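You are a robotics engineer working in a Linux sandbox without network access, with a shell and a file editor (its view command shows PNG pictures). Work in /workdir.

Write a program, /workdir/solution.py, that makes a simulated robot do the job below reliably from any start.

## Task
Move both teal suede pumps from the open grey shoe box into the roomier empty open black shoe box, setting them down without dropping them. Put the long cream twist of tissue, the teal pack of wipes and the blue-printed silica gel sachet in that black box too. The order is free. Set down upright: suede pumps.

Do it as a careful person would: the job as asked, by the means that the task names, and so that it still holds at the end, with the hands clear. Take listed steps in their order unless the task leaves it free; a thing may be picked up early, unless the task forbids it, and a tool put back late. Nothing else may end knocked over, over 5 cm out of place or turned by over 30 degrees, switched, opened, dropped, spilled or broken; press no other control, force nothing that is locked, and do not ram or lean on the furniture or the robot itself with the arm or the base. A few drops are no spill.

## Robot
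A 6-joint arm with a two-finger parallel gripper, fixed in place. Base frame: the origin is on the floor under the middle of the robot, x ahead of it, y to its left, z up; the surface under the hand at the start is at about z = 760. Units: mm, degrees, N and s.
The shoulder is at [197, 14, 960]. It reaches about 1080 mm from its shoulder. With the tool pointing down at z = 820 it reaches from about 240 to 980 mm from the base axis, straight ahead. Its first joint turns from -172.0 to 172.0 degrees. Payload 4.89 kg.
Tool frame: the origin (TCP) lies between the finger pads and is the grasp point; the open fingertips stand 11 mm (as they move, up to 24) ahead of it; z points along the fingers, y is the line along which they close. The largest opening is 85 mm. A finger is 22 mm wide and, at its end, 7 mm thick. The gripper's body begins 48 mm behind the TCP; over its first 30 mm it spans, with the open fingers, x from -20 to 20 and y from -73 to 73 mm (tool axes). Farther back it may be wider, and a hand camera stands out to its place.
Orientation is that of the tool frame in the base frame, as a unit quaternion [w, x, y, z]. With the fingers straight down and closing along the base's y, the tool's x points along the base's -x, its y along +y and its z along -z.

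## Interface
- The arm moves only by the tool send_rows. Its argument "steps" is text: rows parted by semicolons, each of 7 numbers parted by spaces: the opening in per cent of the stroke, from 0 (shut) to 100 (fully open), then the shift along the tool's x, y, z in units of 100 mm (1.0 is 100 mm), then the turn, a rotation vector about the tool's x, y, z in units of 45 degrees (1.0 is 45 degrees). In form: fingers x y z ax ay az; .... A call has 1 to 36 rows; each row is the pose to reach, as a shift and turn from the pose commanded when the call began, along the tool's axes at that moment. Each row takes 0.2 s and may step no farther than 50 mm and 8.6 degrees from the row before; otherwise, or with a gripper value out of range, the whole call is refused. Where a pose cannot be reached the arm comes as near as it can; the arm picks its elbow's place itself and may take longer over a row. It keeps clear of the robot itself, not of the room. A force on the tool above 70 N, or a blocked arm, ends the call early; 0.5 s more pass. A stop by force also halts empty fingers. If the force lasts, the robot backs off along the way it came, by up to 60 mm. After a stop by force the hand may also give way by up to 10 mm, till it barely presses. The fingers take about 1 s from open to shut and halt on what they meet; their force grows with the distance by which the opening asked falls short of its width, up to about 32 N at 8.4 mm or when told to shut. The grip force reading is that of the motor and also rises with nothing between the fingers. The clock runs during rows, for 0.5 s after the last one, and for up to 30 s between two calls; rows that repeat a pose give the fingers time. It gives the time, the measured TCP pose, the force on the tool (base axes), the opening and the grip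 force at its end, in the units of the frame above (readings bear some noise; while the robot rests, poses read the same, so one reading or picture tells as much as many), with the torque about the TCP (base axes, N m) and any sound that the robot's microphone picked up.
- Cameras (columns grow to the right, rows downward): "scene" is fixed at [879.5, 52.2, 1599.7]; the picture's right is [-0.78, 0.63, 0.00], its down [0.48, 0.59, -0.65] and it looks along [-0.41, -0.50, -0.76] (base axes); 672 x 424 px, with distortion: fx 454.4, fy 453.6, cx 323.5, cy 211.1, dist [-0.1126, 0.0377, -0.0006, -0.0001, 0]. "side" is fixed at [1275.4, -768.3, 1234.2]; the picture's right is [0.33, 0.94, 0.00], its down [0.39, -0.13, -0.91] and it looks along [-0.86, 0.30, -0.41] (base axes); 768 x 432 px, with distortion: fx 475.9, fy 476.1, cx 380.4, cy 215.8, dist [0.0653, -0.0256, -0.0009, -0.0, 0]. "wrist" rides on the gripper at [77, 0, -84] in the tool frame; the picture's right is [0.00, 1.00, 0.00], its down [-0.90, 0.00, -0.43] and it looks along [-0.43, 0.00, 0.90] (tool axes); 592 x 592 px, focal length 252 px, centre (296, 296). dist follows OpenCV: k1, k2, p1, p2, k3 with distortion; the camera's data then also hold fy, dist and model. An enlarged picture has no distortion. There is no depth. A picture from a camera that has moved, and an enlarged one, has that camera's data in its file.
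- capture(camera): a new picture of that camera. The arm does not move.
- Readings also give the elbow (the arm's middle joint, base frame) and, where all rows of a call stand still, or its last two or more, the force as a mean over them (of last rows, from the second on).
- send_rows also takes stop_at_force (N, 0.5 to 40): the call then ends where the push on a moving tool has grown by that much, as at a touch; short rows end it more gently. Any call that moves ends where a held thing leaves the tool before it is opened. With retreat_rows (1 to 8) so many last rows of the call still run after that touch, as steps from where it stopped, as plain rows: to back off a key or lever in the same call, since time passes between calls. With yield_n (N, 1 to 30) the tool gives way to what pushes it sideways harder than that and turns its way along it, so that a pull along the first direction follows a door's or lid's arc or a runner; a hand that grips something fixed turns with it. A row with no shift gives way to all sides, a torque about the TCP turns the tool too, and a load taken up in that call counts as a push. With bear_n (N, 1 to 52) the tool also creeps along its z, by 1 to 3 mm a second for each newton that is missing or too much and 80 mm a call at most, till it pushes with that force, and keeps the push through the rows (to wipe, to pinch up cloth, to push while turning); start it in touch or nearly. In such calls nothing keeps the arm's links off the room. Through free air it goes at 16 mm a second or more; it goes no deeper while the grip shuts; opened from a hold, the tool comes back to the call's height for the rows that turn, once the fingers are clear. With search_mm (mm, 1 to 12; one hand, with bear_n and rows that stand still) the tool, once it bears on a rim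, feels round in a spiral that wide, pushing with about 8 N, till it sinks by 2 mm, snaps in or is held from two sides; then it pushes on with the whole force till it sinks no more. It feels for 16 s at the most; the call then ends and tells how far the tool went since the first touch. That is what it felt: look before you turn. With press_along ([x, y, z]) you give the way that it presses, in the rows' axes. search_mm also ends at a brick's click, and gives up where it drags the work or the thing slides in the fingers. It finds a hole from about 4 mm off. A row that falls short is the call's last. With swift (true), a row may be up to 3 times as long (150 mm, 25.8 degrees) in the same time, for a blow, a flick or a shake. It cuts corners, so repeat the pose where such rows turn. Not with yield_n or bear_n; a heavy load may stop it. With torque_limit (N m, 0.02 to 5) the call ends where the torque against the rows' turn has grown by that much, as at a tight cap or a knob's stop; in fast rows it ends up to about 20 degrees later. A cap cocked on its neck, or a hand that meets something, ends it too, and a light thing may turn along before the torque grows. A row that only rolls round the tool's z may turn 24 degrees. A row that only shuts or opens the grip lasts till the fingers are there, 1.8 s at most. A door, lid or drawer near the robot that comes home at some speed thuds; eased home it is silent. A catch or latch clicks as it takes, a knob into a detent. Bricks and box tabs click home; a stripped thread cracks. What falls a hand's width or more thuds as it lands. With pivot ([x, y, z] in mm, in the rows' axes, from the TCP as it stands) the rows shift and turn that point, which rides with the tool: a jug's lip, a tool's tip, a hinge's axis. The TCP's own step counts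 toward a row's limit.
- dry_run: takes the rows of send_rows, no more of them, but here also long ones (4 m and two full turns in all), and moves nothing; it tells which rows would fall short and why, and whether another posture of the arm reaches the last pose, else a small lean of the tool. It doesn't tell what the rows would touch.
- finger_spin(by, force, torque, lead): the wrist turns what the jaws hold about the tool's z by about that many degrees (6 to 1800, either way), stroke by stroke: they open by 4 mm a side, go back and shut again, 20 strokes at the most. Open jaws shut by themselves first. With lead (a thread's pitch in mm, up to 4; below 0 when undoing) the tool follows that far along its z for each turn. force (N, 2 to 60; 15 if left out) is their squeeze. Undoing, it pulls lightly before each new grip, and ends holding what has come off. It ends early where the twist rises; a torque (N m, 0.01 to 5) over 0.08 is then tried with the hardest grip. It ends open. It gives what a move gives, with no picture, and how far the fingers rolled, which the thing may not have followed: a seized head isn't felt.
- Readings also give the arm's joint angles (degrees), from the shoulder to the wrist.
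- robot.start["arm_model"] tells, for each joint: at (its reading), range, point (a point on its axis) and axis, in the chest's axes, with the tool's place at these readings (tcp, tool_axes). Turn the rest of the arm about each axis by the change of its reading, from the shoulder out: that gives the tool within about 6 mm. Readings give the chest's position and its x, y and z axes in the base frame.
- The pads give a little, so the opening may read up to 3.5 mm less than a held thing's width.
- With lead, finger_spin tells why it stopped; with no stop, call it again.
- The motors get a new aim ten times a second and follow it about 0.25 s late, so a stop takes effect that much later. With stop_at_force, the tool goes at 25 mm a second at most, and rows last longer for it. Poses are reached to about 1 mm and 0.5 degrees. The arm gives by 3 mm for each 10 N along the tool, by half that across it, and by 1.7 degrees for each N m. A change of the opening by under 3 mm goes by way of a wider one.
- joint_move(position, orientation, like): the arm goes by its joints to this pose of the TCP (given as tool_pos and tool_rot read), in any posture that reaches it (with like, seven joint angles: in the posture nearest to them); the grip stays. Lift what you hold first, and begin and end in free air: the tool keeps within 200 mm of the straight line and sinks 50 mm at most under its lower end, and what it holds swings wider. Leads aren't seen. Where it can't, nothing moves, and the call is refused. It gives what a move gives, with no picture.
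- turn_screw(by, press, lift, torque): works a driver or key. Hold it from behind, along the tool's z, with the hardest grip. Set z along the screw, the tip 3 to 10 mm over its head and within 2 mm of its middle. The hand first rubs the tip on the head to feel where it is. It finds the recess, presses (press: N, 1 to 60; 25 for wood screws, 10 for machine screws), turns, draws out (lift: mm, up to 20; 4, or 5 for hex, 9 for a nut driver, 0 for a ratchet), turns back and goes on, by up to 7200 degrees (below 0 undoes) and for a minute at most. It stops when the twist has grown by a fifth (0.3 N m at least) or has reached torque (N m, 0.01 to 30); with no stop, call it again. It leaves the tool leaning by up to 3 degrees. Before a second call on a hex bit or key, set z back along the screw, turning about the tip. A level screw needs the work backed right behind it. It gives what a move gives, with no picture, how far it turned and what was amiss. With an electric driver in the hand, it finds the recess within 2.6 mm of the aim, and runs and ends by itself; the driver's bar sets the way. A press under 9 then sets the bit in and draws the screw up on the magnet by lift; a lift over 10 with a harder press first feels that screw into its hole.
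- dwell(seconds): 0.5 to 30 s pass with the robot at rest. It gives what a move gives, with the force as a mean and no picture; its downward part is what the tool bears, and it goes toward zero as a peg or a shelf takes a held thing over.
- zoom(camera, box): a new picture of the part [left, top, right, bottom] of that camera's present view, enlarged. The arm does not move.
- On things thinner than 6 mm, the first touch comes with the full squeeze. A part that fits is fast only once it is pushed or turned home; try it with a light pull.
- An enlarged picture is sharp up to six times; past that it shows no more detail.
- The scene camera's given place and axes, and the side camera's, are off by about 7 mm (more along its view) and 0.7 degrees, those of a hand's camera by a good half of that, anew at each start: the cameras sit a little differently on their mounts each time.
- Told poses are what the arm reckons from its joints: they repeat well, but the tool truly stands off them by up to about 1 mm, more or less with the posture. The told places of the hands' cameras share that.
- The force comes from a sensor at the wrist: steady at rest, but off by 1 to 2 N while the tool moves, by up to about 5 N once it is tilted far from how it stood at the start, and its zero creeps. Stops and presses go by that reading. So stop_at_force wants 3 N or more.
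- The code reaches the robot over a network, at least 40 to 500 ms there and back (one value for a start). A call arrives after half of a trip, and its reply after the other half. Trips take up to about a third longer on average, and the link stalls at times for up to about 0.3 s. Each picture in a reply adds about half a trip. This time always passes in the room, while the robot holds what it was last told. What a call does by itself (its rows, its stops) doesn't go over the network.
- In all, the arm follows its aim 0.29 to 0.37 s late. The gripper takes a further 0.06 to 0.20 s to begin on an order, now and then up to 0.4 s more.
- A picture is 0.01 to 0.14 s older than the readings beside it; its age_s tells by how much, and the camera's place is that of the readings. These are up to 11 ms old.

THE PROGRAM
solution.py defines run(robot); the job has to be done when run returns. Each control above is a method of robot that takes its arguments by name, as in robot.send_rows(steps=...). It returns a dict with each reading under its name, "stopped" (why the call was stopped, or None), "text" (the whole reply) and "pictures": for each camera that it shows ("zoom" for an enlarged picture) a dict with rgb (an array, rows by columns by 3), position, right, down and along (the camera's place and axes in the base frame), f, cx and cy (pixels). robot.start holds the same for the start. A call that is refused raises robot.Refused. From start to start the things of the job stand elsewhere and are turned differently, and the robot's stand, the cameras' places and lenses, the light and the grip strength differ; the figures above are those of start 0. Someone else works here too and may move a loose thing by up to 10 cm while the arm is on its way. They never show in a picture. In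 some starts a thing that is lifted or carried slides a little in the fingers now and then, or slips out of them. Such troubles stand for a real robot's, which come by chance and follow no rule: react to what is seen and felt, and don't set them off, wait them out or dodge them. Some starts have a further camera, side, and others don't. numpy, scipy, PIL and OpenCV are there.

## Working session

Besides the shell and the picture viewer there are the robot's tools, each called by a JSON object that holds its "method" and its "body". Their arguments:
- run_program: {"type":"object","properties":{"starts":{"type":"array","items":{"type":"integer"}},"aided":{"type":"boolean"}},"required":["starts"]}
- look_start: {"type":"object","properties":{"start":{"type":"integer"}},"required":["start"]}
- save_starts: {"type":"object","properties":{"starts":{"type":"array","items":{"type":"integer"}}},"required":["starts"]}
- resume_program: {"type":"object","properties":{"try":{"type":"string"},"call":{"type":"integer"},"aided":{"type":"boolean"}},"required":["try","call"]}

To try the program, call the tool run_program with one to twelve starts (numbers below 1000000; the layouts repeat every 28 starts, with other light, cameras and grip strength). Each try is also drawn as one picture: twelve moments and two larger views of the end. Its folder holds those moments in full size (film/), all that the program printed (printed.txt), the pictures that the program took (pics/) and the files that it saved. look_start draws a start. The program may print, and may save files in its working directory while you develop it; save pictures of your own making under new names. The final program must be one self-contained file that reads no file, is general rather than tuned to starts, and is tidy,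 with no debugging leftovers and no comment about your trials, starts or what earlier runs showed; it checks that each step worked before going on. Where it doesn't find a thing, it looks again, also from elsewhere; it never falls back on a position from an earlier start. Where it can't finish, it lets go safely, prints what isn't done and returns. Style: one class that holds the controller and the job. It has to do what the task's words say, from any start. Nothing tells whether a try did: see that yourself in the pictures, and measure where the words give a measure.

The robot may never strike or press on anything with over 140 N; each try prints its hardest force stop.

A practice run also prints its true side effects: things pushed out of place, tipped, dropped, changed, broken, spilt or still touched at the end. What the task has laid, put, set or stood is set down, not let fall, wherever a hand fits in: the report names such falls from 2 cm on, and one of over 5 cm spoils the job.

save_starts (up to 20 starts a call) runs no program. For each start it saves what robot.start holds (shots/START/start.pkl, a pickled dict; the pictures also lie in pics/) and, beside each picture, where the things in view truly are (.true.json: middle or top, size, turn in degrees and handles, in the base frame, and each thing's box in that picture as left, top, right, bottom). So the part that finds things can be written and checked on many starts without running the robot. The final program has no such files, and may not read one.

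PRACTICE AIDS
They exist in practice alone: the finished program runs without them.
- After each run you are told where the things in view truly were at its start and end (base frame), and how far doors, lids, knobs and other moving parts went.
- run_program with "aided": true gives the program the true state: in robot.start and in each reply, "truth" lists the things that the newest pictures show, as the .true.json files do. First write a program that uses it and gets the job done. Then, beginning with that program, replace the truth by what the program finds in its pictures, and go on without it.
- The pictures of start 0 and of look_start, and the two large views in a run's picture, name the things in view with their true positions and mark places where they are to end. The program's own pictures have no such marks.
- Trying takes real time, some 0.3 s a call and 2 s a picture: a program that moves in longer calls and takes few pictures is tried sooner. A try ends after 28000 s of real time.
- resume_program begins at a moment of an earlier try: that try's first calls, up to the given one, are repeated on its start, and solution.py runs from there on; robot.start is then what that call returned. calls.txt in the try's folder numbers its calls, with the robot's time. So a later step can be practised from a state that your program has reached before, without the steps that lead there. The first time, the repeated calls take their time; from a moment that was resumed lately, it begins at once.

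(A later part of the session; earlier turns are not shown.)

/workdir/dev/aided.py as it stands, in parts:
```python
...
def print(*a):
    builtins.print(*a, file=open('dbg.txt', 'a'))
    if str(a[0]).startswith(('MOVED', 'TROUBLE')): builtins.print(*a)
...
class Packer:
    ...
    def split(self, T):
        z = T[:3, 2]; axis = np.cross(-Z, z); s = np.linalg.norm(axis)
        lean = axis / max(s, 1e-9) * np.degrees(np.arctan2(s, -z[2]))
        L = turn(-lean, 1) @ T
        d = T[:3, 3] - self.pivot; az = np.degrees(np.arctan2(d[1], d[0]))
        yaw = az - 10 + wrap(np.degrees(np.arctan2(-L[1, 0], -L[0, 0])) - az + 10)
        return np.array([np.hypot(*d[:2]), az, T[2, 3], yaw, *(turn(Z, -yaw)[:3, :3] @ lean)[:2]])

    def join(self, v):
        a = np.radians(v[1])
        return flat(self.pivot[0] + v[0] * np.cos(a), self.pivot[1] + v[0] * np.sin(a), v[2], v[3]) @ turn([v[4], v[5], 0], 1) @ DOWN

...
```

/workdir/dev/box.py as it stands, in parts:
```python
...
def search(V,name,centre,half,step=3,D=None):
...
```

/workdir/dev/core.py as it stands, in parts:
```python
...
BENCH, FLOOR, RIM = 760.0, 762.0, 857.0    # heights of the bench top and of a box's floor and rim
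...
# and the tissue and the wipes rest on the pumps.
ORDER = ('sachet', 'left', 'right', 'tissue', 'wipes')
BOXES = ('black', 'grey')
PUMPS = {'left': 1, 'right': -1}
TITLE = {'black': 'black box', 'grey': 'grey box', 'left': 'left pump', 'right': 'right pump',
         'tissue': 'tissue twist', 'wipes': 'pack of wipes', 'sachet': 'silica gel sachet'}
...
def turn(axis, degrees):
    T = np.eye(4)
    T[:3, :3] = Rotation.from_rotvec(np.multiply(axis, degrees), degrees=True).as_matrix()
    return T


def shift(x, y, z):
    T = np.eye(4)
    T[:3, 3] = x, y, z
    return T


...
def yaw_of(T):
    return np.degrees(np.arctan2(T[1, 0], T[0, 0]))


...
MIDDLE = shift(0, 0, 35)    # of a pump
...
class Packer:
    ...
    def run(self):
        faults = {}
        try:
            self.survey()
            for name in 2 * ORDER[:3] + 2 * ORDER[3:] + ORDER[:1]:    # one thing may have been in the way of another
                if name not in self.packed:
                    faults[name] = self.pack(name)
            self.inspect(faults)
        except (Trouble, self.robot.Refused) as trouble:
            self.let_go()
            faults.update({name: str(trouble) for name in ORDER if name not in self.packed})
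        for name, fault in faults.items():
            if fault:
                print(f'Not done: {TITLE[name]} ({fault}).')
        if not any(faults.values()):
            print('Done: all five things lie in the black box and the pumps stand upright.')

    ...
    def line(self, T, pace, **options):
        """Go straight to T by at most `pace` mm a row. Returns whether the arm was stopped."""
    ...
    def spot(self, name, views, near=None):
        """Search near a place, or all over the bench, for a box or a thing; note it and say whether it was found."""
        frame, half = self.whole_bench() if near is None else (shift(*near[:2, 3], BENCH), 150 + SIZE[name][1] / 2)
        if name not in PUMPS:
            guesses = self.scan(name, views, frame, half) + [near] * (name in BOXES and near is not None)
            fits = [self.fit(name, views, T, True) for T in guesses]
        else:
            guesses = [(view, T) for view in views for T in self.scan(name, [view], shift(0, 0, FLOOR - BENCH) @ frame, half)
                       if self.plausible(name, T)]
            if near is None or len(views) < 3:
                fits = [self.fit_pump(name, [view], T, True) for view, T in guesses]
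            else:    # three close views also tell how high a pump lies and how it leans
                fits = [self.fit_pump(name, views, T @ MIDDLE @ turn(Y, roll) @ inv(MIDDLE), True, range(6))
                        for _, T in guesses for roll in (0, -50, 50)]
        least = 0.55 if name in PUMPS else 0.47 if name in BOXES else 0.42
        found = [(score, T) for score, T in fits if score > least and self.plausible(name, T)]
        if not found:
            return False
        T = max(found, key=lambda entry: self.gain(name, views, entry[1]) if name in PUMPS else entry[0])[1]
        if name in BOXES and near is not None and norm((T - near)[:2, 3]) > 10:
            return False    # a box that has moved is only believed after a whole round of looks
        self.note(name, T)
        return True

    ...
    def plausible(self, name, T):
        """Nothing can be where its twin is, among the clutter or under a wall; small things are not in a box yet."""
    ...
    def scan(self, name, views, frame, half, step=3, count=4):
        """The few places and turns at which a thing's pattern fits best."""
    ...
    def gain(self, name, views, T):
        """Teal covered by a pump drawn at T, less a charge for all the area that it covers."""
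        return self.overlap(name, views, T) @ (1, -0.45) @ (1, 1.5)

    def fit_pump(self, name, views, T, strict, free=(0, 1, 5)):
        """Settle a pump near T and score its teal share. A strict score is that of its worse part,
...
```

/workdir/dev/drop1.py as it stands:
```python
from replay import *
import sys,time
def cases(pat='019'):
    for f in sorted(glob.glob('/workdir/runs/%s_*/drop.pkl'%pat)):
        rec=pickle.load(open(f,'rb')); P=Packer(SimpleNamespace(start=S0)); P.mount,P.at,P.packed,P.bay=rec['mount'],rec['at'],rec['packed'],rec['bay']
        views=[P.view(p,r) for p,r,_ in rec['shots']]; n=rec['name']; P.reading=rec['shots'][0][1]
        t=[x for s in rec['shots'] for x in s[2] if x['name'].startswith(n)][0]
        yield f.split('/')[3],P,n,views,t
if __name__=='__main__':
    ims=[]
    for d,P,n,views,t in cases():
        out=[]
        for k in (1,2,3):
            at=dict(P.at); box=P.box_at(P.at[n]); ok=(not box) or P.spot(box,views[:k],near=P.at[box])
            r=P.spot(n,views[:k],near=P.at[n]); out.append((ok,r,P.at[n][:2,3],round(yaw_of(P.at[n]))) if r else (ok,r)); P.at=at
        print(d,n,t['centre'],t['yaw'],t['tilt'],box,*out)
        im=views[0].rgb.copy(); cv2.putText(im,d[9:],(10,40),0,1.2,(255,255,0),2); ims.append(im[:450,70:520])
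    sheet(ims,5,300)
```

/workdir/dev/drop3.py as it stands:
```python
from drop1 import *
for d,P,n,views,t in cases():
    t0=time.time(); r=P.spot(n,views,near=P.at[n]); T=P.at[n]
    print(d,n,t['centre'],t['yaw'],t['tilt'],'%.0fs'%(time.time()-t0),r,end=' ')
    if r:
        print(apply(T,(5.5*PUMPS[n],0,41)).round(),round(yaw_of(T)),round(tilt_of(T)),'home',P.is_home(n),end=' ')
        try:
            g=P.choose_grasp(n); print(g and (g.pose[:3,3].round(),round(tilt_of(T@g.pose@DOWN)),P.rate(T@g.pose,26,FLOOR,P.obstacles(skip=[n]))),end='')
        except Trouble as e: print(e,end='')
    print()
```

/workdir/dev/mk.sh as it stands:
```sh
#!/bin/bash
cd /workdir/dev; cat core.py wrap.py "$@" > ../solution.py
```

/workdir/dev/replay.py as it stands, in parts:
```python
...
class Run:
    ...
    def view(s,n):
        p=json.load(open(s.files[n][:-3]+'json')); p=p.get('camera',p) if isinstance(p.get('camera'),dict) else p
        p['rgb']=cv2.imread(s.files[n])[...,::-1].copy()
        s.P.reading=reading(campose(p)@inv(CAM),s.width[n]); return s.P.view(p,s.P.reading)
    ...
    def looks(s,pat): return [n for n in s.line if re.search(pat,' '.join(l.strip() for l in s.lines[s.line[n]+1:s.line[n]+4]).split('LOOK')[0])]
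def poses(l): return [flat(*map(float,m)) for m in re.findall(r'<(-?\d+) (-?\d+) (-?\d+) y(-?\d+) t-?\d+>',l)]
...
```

View /workdir/dev/t.png

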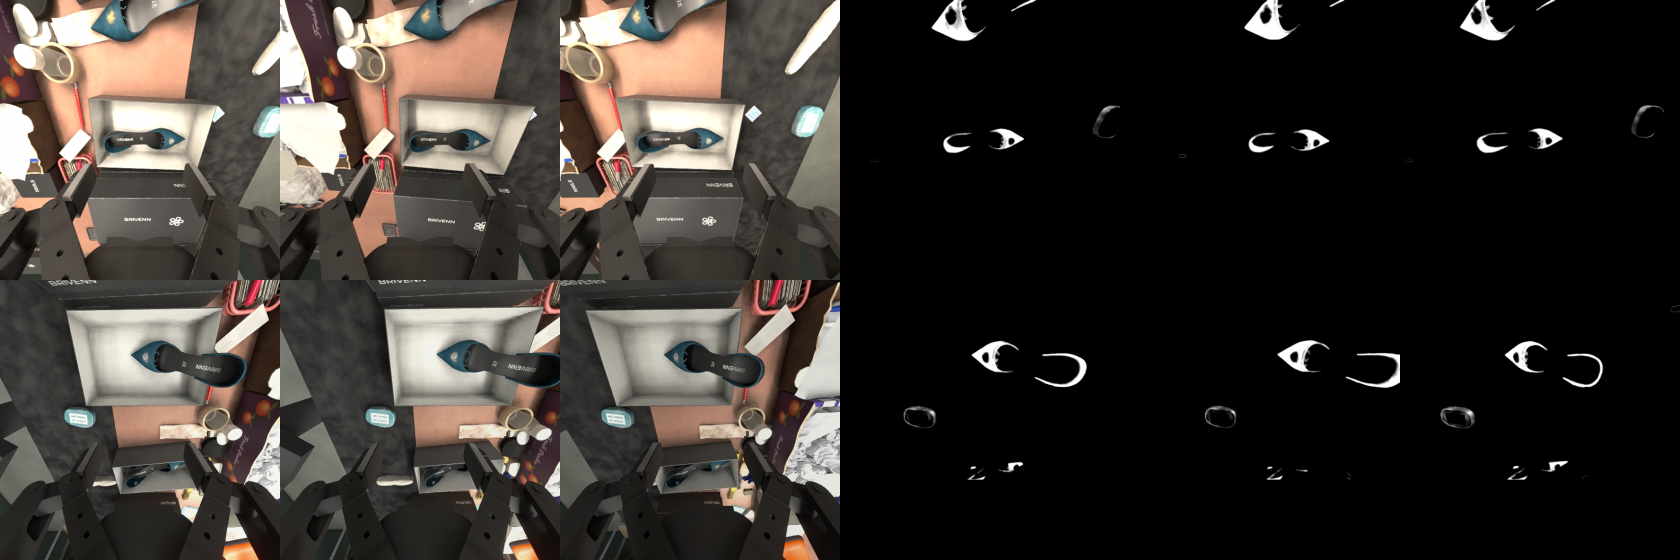

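```bash
cd /workdir/dev && python - <<'E'
s=open('core.py').read()
old=s[s.index("        else:\n            guesses = [(view, T) for view"):s.index("        least = 0.55 if name in PUMPS")]
new='''        elif near is None or len(views) < 3:
            fits = [self.fit_pump(name, [view], T, True) for view in views
                    for T in self.scan(name, [view], frame @ shift(0, 0, FLOOR - BENCH), half)]
        else:    # three close views also tell how high a pump lies and how it leans
            guesses = [T for view in views for height in (0, 50)
                       for T in self.scan(name, [view], frame @ shift(0, 0, height), half) if self.plausible(name, T)]
            guesses = [T for k, T in enumerate(guesses) if all(norm((T - U)[:3] * (50, 50, 50, 1)) > 20 for U in guesses[:k])]
            fits = [self.fit_pump(name, views, T @ MIDDLE @ turn(Y, roll) @ inv(MIDDLE), True, range(6))
                    for T in guesses for roll in (0, -50, 50)]
'''
s=s.replace(old,new)
open('core.py','w').write(s)
E
python drop3.py
```

```text
019_start0 left [799.0, -435.0, 803.0] 28.0 0 20s True [ 799. -435.  804.] 28 1 home False (array([-26., -82.,  70.]), 14, np.float64(1.7961779427206679))
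019_start1 right [591.0, -494.0, 842.0] 77.0 55 42s True [ 585. -496.  842.] 70 60 home False None
019_start12 left [829.0, -486.0, 803.0] 18.0 0 11s True [ 829. -486.  803.] 18 0 home False None
019_start14 left [584.0, -689.0, 813.0] 36.0 10 27s True [ 584. -687.  813.] 36 10 home False (array([-26., -82.,  70.]), 21, 12.0)
019_start2 left [543.0, -712.0, 805.0] 50.0 4 23s True [ 543. -712.  804.] 50 5 home False (array([-26., -81.,  71.]), 19, np.float64(10.857482561170489))
019_start29 right [621.0, -420.0, 803.0] 128.0 0 25s True [ 622. -420.  802.] 128 2 home True (array([-26., -86.,  68.]), 2, 12.0)
019_start3 right [599.0, -547.0, 803.0] -121.0 1 17s False 
019_start6 left [797.0, -438.0, 839.0] 34.0 21 10s True [ 796. -439.  836.] 34 20 home False (array([-26., -86.,  68.]), 20, np.float64(5.816789692529142))
019_start7 right [614.0, -610.0, 798.0] -154.0 70 34s False 
019_start9 right [632.0, -473.0, 803.0] -118.0 0 19s True [ 632. -473.  800.] -118 1 home True (array([-26., -86.,  68.]), 1, np.float64(10.355544189363698))
```

```bash
cd /workdir/dev && cat > nom1.py <<'E'
from replay import *
from multiprocessing import Pool
def one(d):
    R=Run(os.path.basename(d)); out=[]
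    for name in PUMPS:
        ns=[n for n in R.looks('fit grey') if re.search(r'fit_pump %s \[1\] <[^>]*> True'%name,'\n'.join(R.lines[R.line[n]:R.line[n]+14]).split('LOOK')[1])]
        if not ns: continue
        n=ns[0]; v=R.view(n); txt='\n'.join(R.lines[R.line[n]:R.line[n]+14])
        m=re.findall(r'fit_pump %s \[1\] <[^>]*> True +=> \((\S+) (<[^>]*>)'%name,txt)
        best=max(m,key=lambda e:float(e[0])); T0=poses(best[1])[0]
        G=poses(re.findall(r'spot grey \[1\] near=(<[^>]*>)',txt)[0])[0]
        P=R.P; frame=shift(*G[:2,3],FLOOR)
        fits=[P.fit_pump(name,[v],T,True) for T in P.scan(name,[v],frame,275)]
        fits=sorted([(round(s,2),round(P.gain(name,[v],T)),round(norm((T-T0)[:2,3]),1),round((yaw_of(T)-yaw_of(T0)+180)%360-180,1)) for s,T in fits],key=lambda e:-e[0])
        out.append('%s old %s new %s other %s'%(name[0],best[0],' '.join(map(str,fits[0])),' '.join(map(str,fits[1][:3]))))
    return os.path.basename(d)[9:].ljust(7)+' | '.join(out)
with Pool(4) as p:
    for l in p.imap(one,sorted(glob.glob('/workdir/runs/01[3458]_*'))): print(l,flush=True)
E
nproc; python nom1.py
```

```text
2
1045   l old 0.82 new 0.82 2140 0.0 0.3 other 0.0 1571 53.9 | r old 0.80 new 0.8 2138 0.6 -0.2 other 0.39 549 387.9
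12350  l old 0.77 new 0.77 1949 0.4 0.4 other 0.0 1562 53.4 | r old 0.79 new 0.78 2006 0.3 -0.6 other 0.0 462 124.3
150001 l old 0.81 new 0.81 2308 0.1 0.4 other 0.0 1426 54.8 | r old 0.82 new 0.82 1728 0.2 0.3 other 0.0 -79 109.1
203    l old 0.73 new 0.74 1878 0.1 0.4 other 0.0 1032 54.3 | r old 0.64 new 0.64 1072 0.5 0.6 other 0.0 -373 111.4
333338 l old 0.78 new 0.78 2226 0.2 -0.6 other 0.38 329 37.1 | r old 0.76 new 0.76 1381 0.6 -0.2 other 0.0 -123 111.0
40023  l old 0.79 new 0.79 2093 0.5 -0.4 other 0.0 1414 55.1 | r old 0.78 new 0.78 1733 0.4 -0.0 other 0.0 110 112.8
486    l old 0.82 new 0.82 2185 0.6 0.5 other 0.06 581 126.6 | r old 0.77 new 0.77 1812 1.0 -0.4 other 0.0 111 113.3
500012 l old 0.80 new 0.8 2038 0.5 0.4 other 0.0 1661 52.5 | r old 0.81 new 0.81 1707 0.3 -0.4 other 0.0 -113 110.1
765439 l old 0.83 new 0.83 2203 0.3 -0.5 other 0.0 1658 53.9 | r old 0.81 new 0.81 1973 0.7 0.5 other 0.0 126 110.4
7776   l old 0.78 new 0.78 2102 0.3 0.4 other 0.0 1243 54.2 | r old 0.77 new 0.76 1505 0.4 -0.4 other 0.0 -130 108.9
88885  l old 0.82 new 0.82 2370 0.5 0.4 other 0.56 568 62.1 | r old 0.79 new 0.79 1683 0.6 0.0 other 0.0 65 111.6
999981 l old 0.78 new 0.78 1989 0.3 0.4 other 0.01 519 160.8 | r old 0.79 new 0.79 1698 0.1 0.2 other 0.0 25 110.8
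31     l old 0.78 new 0.78 2081 0.4 -0.4 other 0.0 1362 53.9 | r old 0.75 new 0.75 1540 0.2 0.0 other 0.0 79 115.2
36     l old 0.80 new 0.8 2244 0.6 0.5 other 0.0 1289 53.5 | r old 0.79 new 0.79 1664 0.5 -0.2 other 0.0 -26 110.3
39     l old 0.77 new 0.77 1956 0.2 0.3 other 0.0 1569 53.0 | r old 0.78 new 0.78 1998 0.6 0.2 other 0.0 91 134.8
43     l old 0.82 new 0.82 2314 0.4 0.3 other 0.0 1385 54.3 | r old 0.80 new 0.79 1736 0.4 0.3 other 0.0 -48 108.9
44     l old 0.78 new 0.78 1947 0.6 -0.5 other 0.0 1560 52.9 | r old 0.76 new 0.76 1573 0.7 -0.0 other 0.0 -43 108.5
45     l old 0.77 new 0.76 1804 0.5 -0.7 other 0.0 1486 52.8 | r old 0.76 new 0.76 1565 0.4 -0.1 other 0.0 -80 109.3
47     l old 0.81 new 0.81 2082 0.1 0.6 other 0.0 1585 54.1 | r old 0.79 new 0.79 2090 0.4 0.0 other 0.0 508 124.3
49     l old 0.83 new 0.82 2420 0.6 0.4 other 0.57 621 61.8 | r old 0.80 new 0.8 1734 0.7 0.1 other 0.0 79 111.0
50     l old 0.79 new 0.79 2221 0.3 0.3 other 0.0 1268 54.3 | r old 0.77 new 0.77 1559 0.4 -0.0 other 0.0 -58 109.3
53     l old 0.79 new 0.79 2049 0.4 -0.5 other 0.0 1415 52.7 | r old 0.77 new 0.77 1936 0.5 0.1 other 0.0 90 134.0
55     l old 0.74 new 0.74 1759 0.3 0.3 other 0.01 522 160.2 | r old 0.75 new 0.75 1907 0.3 0.1 other 0.48 596 376.2
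57     l old 0.77 new 0.77 1937 0.5 0.4 other 0.0 1529 52.0 | r old 0.78 new 0.78 1991 0.4 -0.1 other 0.0 382 123.2
2000   l old 0.75 new 0.75 2144 0.3 0.4 other 0.34 355 36.0 | r old 0.69 new 0.69 1175 0.5 0.2 other 0.0 -594 160.8
3001   l old 0.79 new 0.79 2162 0.3 0.4 other 0.0 1303 54.3 | r old 0.78 new 0.78 1588 0.2 0.1 other 0.0 -115 109.2
4002   l old 0.79 new 0.79 2395 0.5 0.3 other 0.34 254 32.9 | r old 0.77 new 0.77 1419 0.4 -0.3 other 0.0 -131 107.4
5003   l old 0.79 new 0.79 1971 0.4 0.5 other 0.0 1375 53.6 | r old 0.76 new 0.76 1701 0.4 -0.0 other 0.0 103 112.5
65     l old 0.78 new 0.77 1967 0.5 0.3 other 0.0 1568 53.8 | r old 0.78 new 0.78 2056 0.4 -0.1 other 0.37 514 387.0
67     l old 0.79 new 0.79 2016 0.3 0.4 other 0.0 1425 53.2 | r old 0.77 new 0.77 1694 0.3 -0.3 other 0.0 83 111.4
75     l old 0.79 new 0.79 2000 0.2 0.4 other 0.0 1377 54.2 | r old 0.76 new 0.76 1662 0.4 0.1 other 0.0 6 109.4
81     l old 0.75 new 0.75 1747 0.7 0.3 other 0.01 448 159.2 | r old 0.74 new 0.74 1551 0.5 -0.0 other 0.0 44 110.6
268853 l old 0.78 new 0.78 1958 0.3 0.5 other 0.0 1660 52.4 | r old 0.79 new 0.79 1816 0.5 0.5 other 0.0 97 112.5
376951 l old 0.79 new 0.79 2184 0.4 0.4 other 0.0 1237 54.2 | r old 0.77 new 0.77 1587 0.3 0.2 other 0.0 22 109.8
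556792 l old 0.81 new 0.81 2474 0.5 0.4 other 0.37 450 36.2 | r old 0.78 new 0.78 1496 0.4 -0.1 other 0.0 -107 107.7
654159 l old 0.78 new 0.78 2120 0.5 0.3 other 0.0 1217 53.9 | r old 0.77 new 0.77 1618 0.7 -0.5 other 0.0 -25 108.9
684704 l old 0.83 new 0.82 2442 0.7 0.4 other 0.58 648 61.3 | r old 0.81 new 0.81 1776 0.4 0.0 other 0.0 70 112.5
724985 l old 0.77 new 0.77 1929 0.3 -0.5 other 0.0 1527 52.7 | r old 0.77 new 0.77 1744 0.4 -0.0 other 0.0 203 118.9
776839 l old 0.82 new 0.82 2329 0.1 0.3 other 0.0 1376 54.5 | r old 0.80 new 0.8 1746 0.3 -0.3 other 0.0 -23 109.5
778820 l old 0.77 new 0.77 1931 0.6 0.4 other 0.0 1183 55.1 | r old 0.75 new 0.75 1389 0.7 -0.3 other 0.0 -238 108.6
834824 l old 0.77 new 0.77 2078 0.1 0.5 other 0.0 1223 54.8 | r old 0.74 new 0.74 1365 0.2 -0.1 other 0.0 -169 108.5
883388 l old 0.77 new 0.77 1900 0.4 0.4 other 0.0 1538 53.1 | r old 0.77 new 0.77 1538 0.7 0.1 other 0.0 -2 110.9
968127 l old 0.76 new 0.76 1864 0.2 0.4 other 0.0 1494 52.4 | r old 0.77 new 0.77 1979 0.8 0.0 other 0.0 590 376.9
989230 l old 0.78 new 0.78 1953 0.1 0.4 other 0.01 461 160.7 | r old 0.78 new 0.78 2008 0.4 0.5 other 0.0 400 121.6
```

```bash
cd /workdir/dev && timeout 560 python fake.py "[None]"; ./mk.sh inj_drop.py
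```

```text
0 None [24. 50.] tissue right | l-1t15 r-1f0 
1 None [39. 58.] right left | l-1t15 r-1t0 
2 None [67. 59.] right left | l-1t15 r-1t0 
3 None [24. 44.] tissue right | l-1t10 r-1f0 
4 None [23. 51.] tissue right | l-1t15 r-1f0 drag wipes 
5 None [23. 41.] tissue right | drag sachet l-1t15 r-1f0 
6 None [23. 55.] tissue left | l-1t10 r-1f0 
7 None [24. 50.] tissue right | l-1t15 r-1f0 
8 None [23. 41.] tissue right | l-1t15 r-1f0 
9 None [29. 63.] tissue left | l-1t10 r-1t0 
10 None [24. 44.] tissue right | l-1t10 r-1f0 
11 None [23. 55.] tissue left | l-1t10 r-1f0 
12 None [23. 45.] tissue left | l-1t25 r-1f0 
13 None [23. 41.] tissue right | l-1t15 r-1f0 
14 None [56. 51.] sachet right | l-1t15 r-1f0 
15 None [24. 51.] tissue right | l-1t15 r-1f0 
16 None [26. 50.] wipes right | l-1t15 r-1f0 
17 None [63. 50.] left right | l-1t15 r-1t0 
18 None [33. 59.] right left | l-1t15 r-1t0 
19 None [32. 63.] tissue left | l-1t10 r-1f0 
20 None [24. 50.] tissue right | l-1t15 r-1f0 
21 None [23. 41.] tissue right | l-1t15 r-1f0 
22 None [23. 41.] tissue right | l-1t15 r-1f0 
23 None [24. 58.] tissue left | drag sachet l-1t15 r-1f0 
24 None [24. 58.] tissue left | l-1t15 r-1f0 drag wipes 
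25 None [44. 55.] tissue left | l-1t10 r-1f0 
26 None [23. 45.] tissue left | l-1t25 r-1f0 
27 None [76. 50.] left right | l-1t15 r-1f0 
```

{"method": "run_program", "body": {"starts": [3,6], "aided": true}}

```text
start 3: the program ran to its end; ended at 549 s after 163 calls; force stops 0; side effects: none; picture: runs/021_start3/film.png
truly, at the start (base frame, mm): left suede pump middle [572.0, -597.0, 803.0], turned 52.0 degrees; black shoe box top [777.0, -354.0, 762.0], turned -137.0 degrees; right suede pump middle [542.0, -647.0, 803.0], turned -128.0 degrees; tissue twist middle [405.0, -286.0, 777.0], turned 15.0 degrees; leather pump box middle [777.0, -354.0, 809.0], turned -137.0 degrees; sealed wipes pack middle [503.0, -101.0, 773.0], turned 45.0 degrees; silica gel sachet middle [602.0, -233.0, 762.0], turned -85.0 degrees; packed size 39 shoe box middle [320.0, -804.0, 1073.0], turned -135.0 degrees; shoe box lid middle [320.0, -803.0, 1088.0], turned -135.0 degrees; shoe box lid middle [311.0, -809.0, 998.0], turned -135.0 degrees; shoe box middle [311.0, -809.0, 983.0], turned -135.0 degrees; shoe box lid middle [310.0, -813.0, 909.0], turned -135.0 degrees; shoe box middle [310.0, -813.0, 893.0], turned -135.0 degrees; shoe box lid middle [305.0, -815.0, 819.0], turned -136.0 degrees; shoe box middle [305.0, -815.0, 804.0], turned -136.0 degrees
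truly, at the end (base frame, mm): left suede pump middle [808.0, -328.0, 803.0], turned 40.0 degrees; black shoe box top [778.0, -352.0, 762.0], turned -138.0 degrees; right suede pump middle [748.0, -381.0, 803.0], turned -139.0 degrees; tissue twist middle [826.0, -356.0, 810.0], turned -53.0 degrees; leather pump box middle [778.0, -352.0, 809.0], turned -138.0 degrees; sealed wipes pack middle [759.0, -373.0, 801.0], turned 45.0 degrees; silica gel sachet middle [714.0, -350.0, 764.0], turned 42.0 degrees; bottle cap middle [813.0, -624.0, 877.0], turned -135.0 degrees; shoe box lid middle [923.0, -211.0, 909.0], turned -136.0 degrees; shoe box middle [923.0, -211.0, 893.0], turned -135.0 degrees; small bottle middle [813.0, -624.0, 821.0], turned -135.0 degrees; pen middle [882.0, -538.0, 764.0], turned -137.0 degrees; shoe box lid middle [923.0, -208.0, 819.0], turned -136.0 degrees; tape roll middle [813.0, -624.0, 782.0], turned -135.0 degrees; polishing rag middle [719.0, -628.0, 764.0], its own corners [[640.0, -592.0, 765.0], [679.0, -553.0, 764.0], [791.0, -661.0, 782.0], [755.0, -695.0, 778.0]], 33% lying open; hang tag middle [978.0, -479.0, 789.0], turned -178.0 degrees
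DROP right carry 11 15
T place ('right',) it slipped out of the fingers
T pick ('right',) it was moved
T pick ('right',) the fingers met something on the way down
T pick ('right',) it was moved
T pick ('right',) the fingers did not close on it
Done: all five things lie in the black box and the pumps stand upright.

start 6: the program ran to its end; ended at 1528 s after 517 calls; force stops 0; side effects: shoe left tipped; shoe left was dropped, not set down; picture: runs/021_start6/film.png
truly, at the start (base frame, mm): left suede pump middle [536.0, -633.0, 803.0], turned 52.0 degrees; black shoe box top [742.0, -389.0, 762.0], turned -137.0 degrees; right suede pump middle [506.0, -682.0, 803.0], turned -128.0 degrees; tissue twist middle [270.0, -562.0, 777.0], turned -45.0 degrees; leather pump box middle [742.0, -389.0, 809.0], turned -137.0 degrees; sealed wipes pack middle [485.0, -343.0, 773.0], turned -55.0 degrees; silica gel sachet middle [719.0, -73.0, 762.0], turned -153.0 degrees; shoe box lid middle [888.0, -247.0, 909.0], turned -136.0 degrees; shoe box middle [888.0, -247.0, 893.0], turned -135.0 degrees
truly, at the end (base frame, mm): left suede pump middle [814.0, -389.0, 834.0], turned -10.0 degrees; right suede pump middle [713.0, -414.0, 803.0], turned -142.0 degrees; tissue twist middle [274.0, -563.0, 777.0], turned -36.0 degrees; leather pump box middle [743.0, -391.0, 809.0], turned -138.0 degrees; sealed wipes pack middle [722.0, -415.0, 815.0], turned -130.0 degrees; silica gel sachet middle [679.0, -383.0, 764.0], turned -48.0 degrees; bottle cap middle [778.0, -659.0, 877.0], turned -135.0 degrees; shoe box lid middle [888.0, -247.0, 909.0], turned -136.0 degrees; shoe box middle [888.0, -247.0, 893.0], turned -135.0 degrees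; small bottle middle [778.0, -659.0, 821.0], turned -135.0 degrees; polishing rag middle [678.0, -645.0, 764.0], its own corners [[601.0, -606.0, 766.0], [639.0, -568.0, 766.0], [746.0, -684.0, 784.0], [712.0, -717.0, 772.0]], 34% lying open; pen middle [847.0, -573.0, 764.0], turned -137.0 degrees; shoe box lid middle [887.0, -244.0, 819.0], turned -136.0 degrees; tape roll middle [778.0, -659.0, 782.0], turned -135.0 degrees; hang tag middle [943.0, -515.0, 789.0], turned -178.0 degrees; shoe box middle [520.0, -660.0, 809.0], turned -130.0 degrees
DROP left lower 4 37
T place ('left',) it slipped out of the fingers
T place ('tissue',) the hand cannot reach its place in the box
T place ('tissue',) the hand cannot reach its place in the box
T find ('black',) there is no free way for the arm
T place ('tissue',) there is no free way for the arm
T find ('black',) there is no free way for the arm
T place ('tissue',) there is no free way for the arm
T pick ('tissue',) the hand cannot reach its place in the box
T pick ('tissue',) the hand cannot reach its place in the box
T pick ('tissue',) the hand cannot reach its place in the box
T pick ('tissue',) the hand cannot reach its place in the box
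T pick ('tissue',) the hand cannot reach its place in the box
T pick ('tissue',) the hand cannot reach its place in the box
T pick ('tissue',) the hand cannot reach its place in the box
T pick ('tissue',) the hand cannot reach its place in the box
Not done: left pump (it was not found).
Not done: tissue twist (the hand cannot reach its place in the box).
```

```bash
cd /workdir && grep -n "pack left" runs/021_start6/dbg.txt | head; awk 'NR>=60 && NR<=260' runs/021_start6/dbg.txt | grep -v "=> (0.00\|=> (0 \|^ *\. " | cut -c1-170 | head -120
```

```text
81:pack left 
376:pack left 
    LOOK 8
    fit black [1] <739 -390 760 y42 t0> False light  => (0.73 <738 -390 760 y42 t0>)
    confirm black [1] slack=9 => True
    lower <677 -385 786 y-138 t0> 0.00  => -0.73
  find sachet 
    LOOK 9
    fit black [1] <739 -390 760 y42 t0> True  => (0.74 <740 -391 760 y43 t0>)
    fit black [1] <691 -442 760 y140 t0> True  => (0.35 <692 -441 760 y139 t0>)
    fit black [1] <711 -359 760 y42 t0> True  => (0.24 <702 -349 760 y43 t0>)
    fit black [1] <739 -390 760 y42 t0> True  => (0.75 <740 -390 760 y42 t0>)
    spot black [1] near=<739 -390 760 y42 t0> => True
    fit sachet [1] <678 -386 761 y132 t0> False light  => (0.08 <675 -384 761 y133 t0>)
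    fit sachet [1] <678 -386 761 y132 t0> False blue  => (0.81 <677 -386 761 y135 t0>)
    confirm sachet [1]  => True
pack left 
  find left 
    LOOK 10
    fit grey [1] <517 -659 760 y50 t0> True  => (0.72 <517 -659 760 y49 t0>)
    fit grey [1] <549 -622 760 y42 t0> True  => (0.19 <552 -623 760 y44 t0>)
    fit grey [1] <519 -657 760 y49 t0> True  => (0.75 <518 -659 760 y49 t0>)
    spot grey [1] near=<519 -657 760 y49 t0> => True
    fit_pump left [1] <527 -639 762 y55 t0> True  => (0.79 <531 -638 762 y52 t0>)
    spot left [1] near=<518 -659 760 y49 t0> => True
  pick left 
    choose_grasp left  => G<-26 -83 70 y90 t10> o26 c2.0
    LOOK 11
    fit_pump left [1] <531 -638 762 y52 t0> False  => (0.87 <531 -637 762 y53 t0>)
    confirm left [1] slack=11 => True
  place left 
    LOOK 12
    fit black [1] <740 -390 760 y42 t0> False light  => (0.72 <740 -392 760 y43 t0>)
    confirm black [1] slack=9 => True
    send [4] stop_at_force=6 RAISED Trouble('it slipped out of the fingers')
    lower <801 -447 832 y132 t10> 0.00  RAISED Trouble('it slipped out of the fingers')
  place left  RAISED Trouble('it slipped out of the fingers')
  let_go  
  find left 
    LOOK 13
    fit black [1] <744 -396 760 y42 t0> True  => (0.48 <741 -393 760 y42 t0>)
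    fit black [1] <693 -441 760 y140 t0> True  => (0.28 <693 -441 760 y140 t0>)
    fit black [1] <712 -360 760 y42 t0> True  => (0.21 <706 -355 760 y42 t0>)
    fit black [1] <740 -390 760 y42 t0> True  => (0.50 <742 -394 760 y42 t0>)
    spot black [1] near=<740 -390 760 y42 t0> => True
    LOOK 14
    fit black [2] <742 -395 760 y42 t0> True  => (0.46 <741 -393 760 y42 t0>)
    fit black [2] <704 -429 760 y42 t0> True  => (0.30 <702 -429 760 y42 t0>)
    fit black [2] <709 -359 760 y42 t0> True  => (0.21 <710 -359 760 y42 t0>)
    fit black [2] <742 -394 760 y42 t0> True  => (0.46 <741 -393 760 y42 t0>)
    spot black [2] near=<742 -394 760 y42 t0> => False
    LOOK 15
    fit black [3] <742 -395 760 y42 t0> True  => (0.47 <741 -393 760 y42 t0>)
    fit black [3] <701 -431 760 y42 t0> True  => (0.28 <702 -429 760 y42 t0>)
    fit black [3] <770 -426 760 y42 t0> True  => (0.26 <771 -427 760 y42 t0>)
    fit black [3] <742 -394 760 y42 t0> True  => (0.48 <741 -393 760 y42 t0>)
    spot black [3] near=<742 -394 760 y42 t0> => True
    fit_pump left [3] <831 -394 773 y45 t50> True range(0, 6)  => (0.39 <809 -410 736 y45 t16>)
    fit_pump left [3] <793 -432 773 y45 t50> True range(0, 6)  => (0.27 <795 -416 774 y38 t33>)
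    fit_pump left [3] <817 -383 810 y60 t0> True range(0, 6)  => (0.28 <825 -393 815 y64 t24>)
    fit_pump left [3] <830 -360 823 y60 t50> True range(0, 6)  => (0.27 <826 -386 759 y71 t27>)
    spot left [3] near=<765 -371 762 y43 t0> => False
    LOOK 16
    LOOK 17
    LOOK 18
    LOOK 19
    LOOK 20
    fit black [5] <741 -394 760 y42 t0> True  => (0.47 <741 -391 760 y42 t0>)
    fit black [5] <531 -643 760 y48 t0> True  => (0.36 <533 -640 760 y50 t0>)
    fit black [5] <695 -340 760 y40 t0> True  => (0.30 <695 -341 760 y42 t0>)
    spot black [5]  => False
    fit grey [5] <521 -657 760 y50 t0> True  => (0.70 <519 -657 760 y49 t0>)
    fit grey [5] <721 -408 760 y42 t0> True  => (0.41 <721 -409 760 y42 t0>)
    fit grey [5] <484 -626 760 y50 t0> True  => (0.31 <485 -628 760 y49 t0>)
    spot grey [5]  => True
    fit_pump left [1] <835 -413 762 y40 t0> True  => (0.48 <819 -414 762 y42 t0>)
    fit_pump left [1] <823 -406 762 y45 t0> True  => (0.23 <822 -410 762 y47 t0>)
    fit_pump left [1] <804 -418 762 y40 t0> True  => (0.50 <809 -430 762 y40 t0>)
    spot left [5]  => False
    LOOK 21
    fit black [1] <743 -396 760 y42 t0> True  => (0.48 <741 -393 760 y42 t0>)
    fit black [1] <694 -440 760 y140 t0> True  => (0.29 <694 -441 760 y139 t0>)
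    fit black [1] <708 -355 760 y40 t0> True  => (0.23 <707 -356 760 y42 t0>)
    fit black [1] <741 -393 760 y42 t0> True  => (0.49 <741 -393 760 y42 t0>)
    spot black [1] near=<741 -393 760 y42 t0> => True
    LOOK 22
    fit black [2] <743 -396 760 y42 t0> True  => (0.46 <741 -393 760 y42 t0>)
    fit black [2] <703 -428 760 y42 t0> True  => (0.30 <702 -429 760 y42 t0>)
    fit black [2] <710 -358 760 y40 t0> True  => (0.20 <707 -356 760 y42 t0>)
    fit black [2] <741 -393 760 y42 t0> True  => (0.47 <741 -393 760 y42 t0>)
    spot black [2] near=<741 -393 760 y42 t0> => True
    LOOK 23
    fit black [3] <743 -396 760 y42 t0> True  => (0.47 <741 -393 760 y42 t0>)
    fit black [3] <701 -430 760 y42 t0> True  => (0.28 <702 -429 760 y42 t0>)
    fit black [3] <710 -358 760 y40 t0> True  => (0.20 <713 -362 760 y42 t0>)
    fit black [3] <741 -393 760 y42 t0> True  => (0.48 <741 -393 760 y42 t0>)
    spot black [3] near=<741 -393 760 y42 t0> => True
    fit_pump left [3] <817 -383 810 y60 t0> True range(0, 6)  => (0.29 <828 -390 813 y70 t26>)
    spot left [3] near=<765 -371 762 y43 t0> => False
    LOOK 24
    LOOK 25
    LOOK 26
    LOOK 27
    LOOK 28
    fit black [5] <741 -394 760 y42 t0> True  => (0.52 <740 -392 760 y42 t0>)
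    fit black [5] <531 -643 760 y48 t0> True  => (0.33 <533 -640 760 y50 t0>)
    fit black [5] <693 -340 760 y42 t0> True  => (0.29 <695 -341 760 y42 t0>)
    spot black [5]  => True
    fit grey [5] <521 -657 760 y50 t0> True  => (0.70 <519 -657 760 y50 t0>)
```

View /workdir/runs/021_start6/film.png

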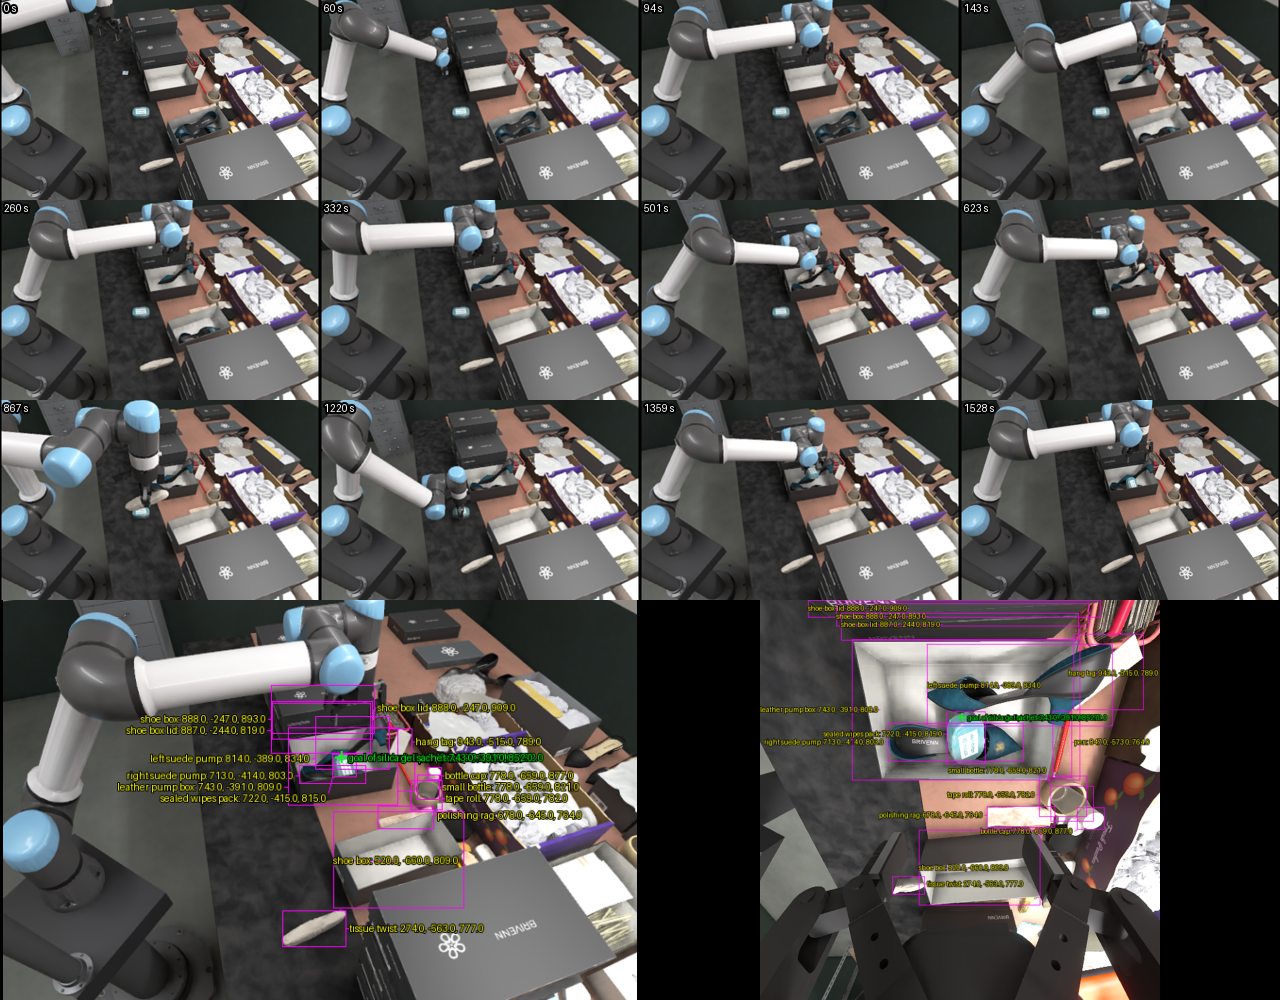

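```bash
cd /workdir/dev && python - <<'E'
s=open('core.py').read()
s=s.replace('''            for name in 2 * ORDER[:3] + 2 * ORDER[3:] + ORDER[:1]:    # one thing may have been in the way of another
''','''            for name in TURNS:
''')
s=s.replace('''ORDER = ('sachet', 'left', 'right', 'tissue', 'wipes')
''','''ORDER = ('sachet', 'left', 'right', 'tissue', 'wipes')
# A thing gets a further turn, as another may have been in its way; but no pump goes in after what rests on it.
TURNS = 2 * ORDER[:3] + 2 * ORDER[3:] + ORDER[:1]
''')
open('core.py','w').write(s)
E
awk 'length>125{print FILENAME": "FNR": "length}' core.py; python -m pyflakes core.py 2>&1 | head; cp core.py core_v4.py; cp core.py ../solution.py; python - <<'E'
import random
random.seed(77)
ls=list(range(28)); random.shuffle(ls)
print([l+28*random.randrange(200,35000) for l in ls])
E
```

```text
core.py: 734: 126
core.py: 891: 127
python3.13: No module named pyflakes
[867426, 381735, 419572, 357348, 137485, 154167, 372821, 808690, 145626, 188825, 394690, 609102, 166647, 179776, 851969, 151172, 200988, 504583, 821733, 228523, 650449, 977623, 109084, 747075, 979922, 460330, 407744, 872253]
```

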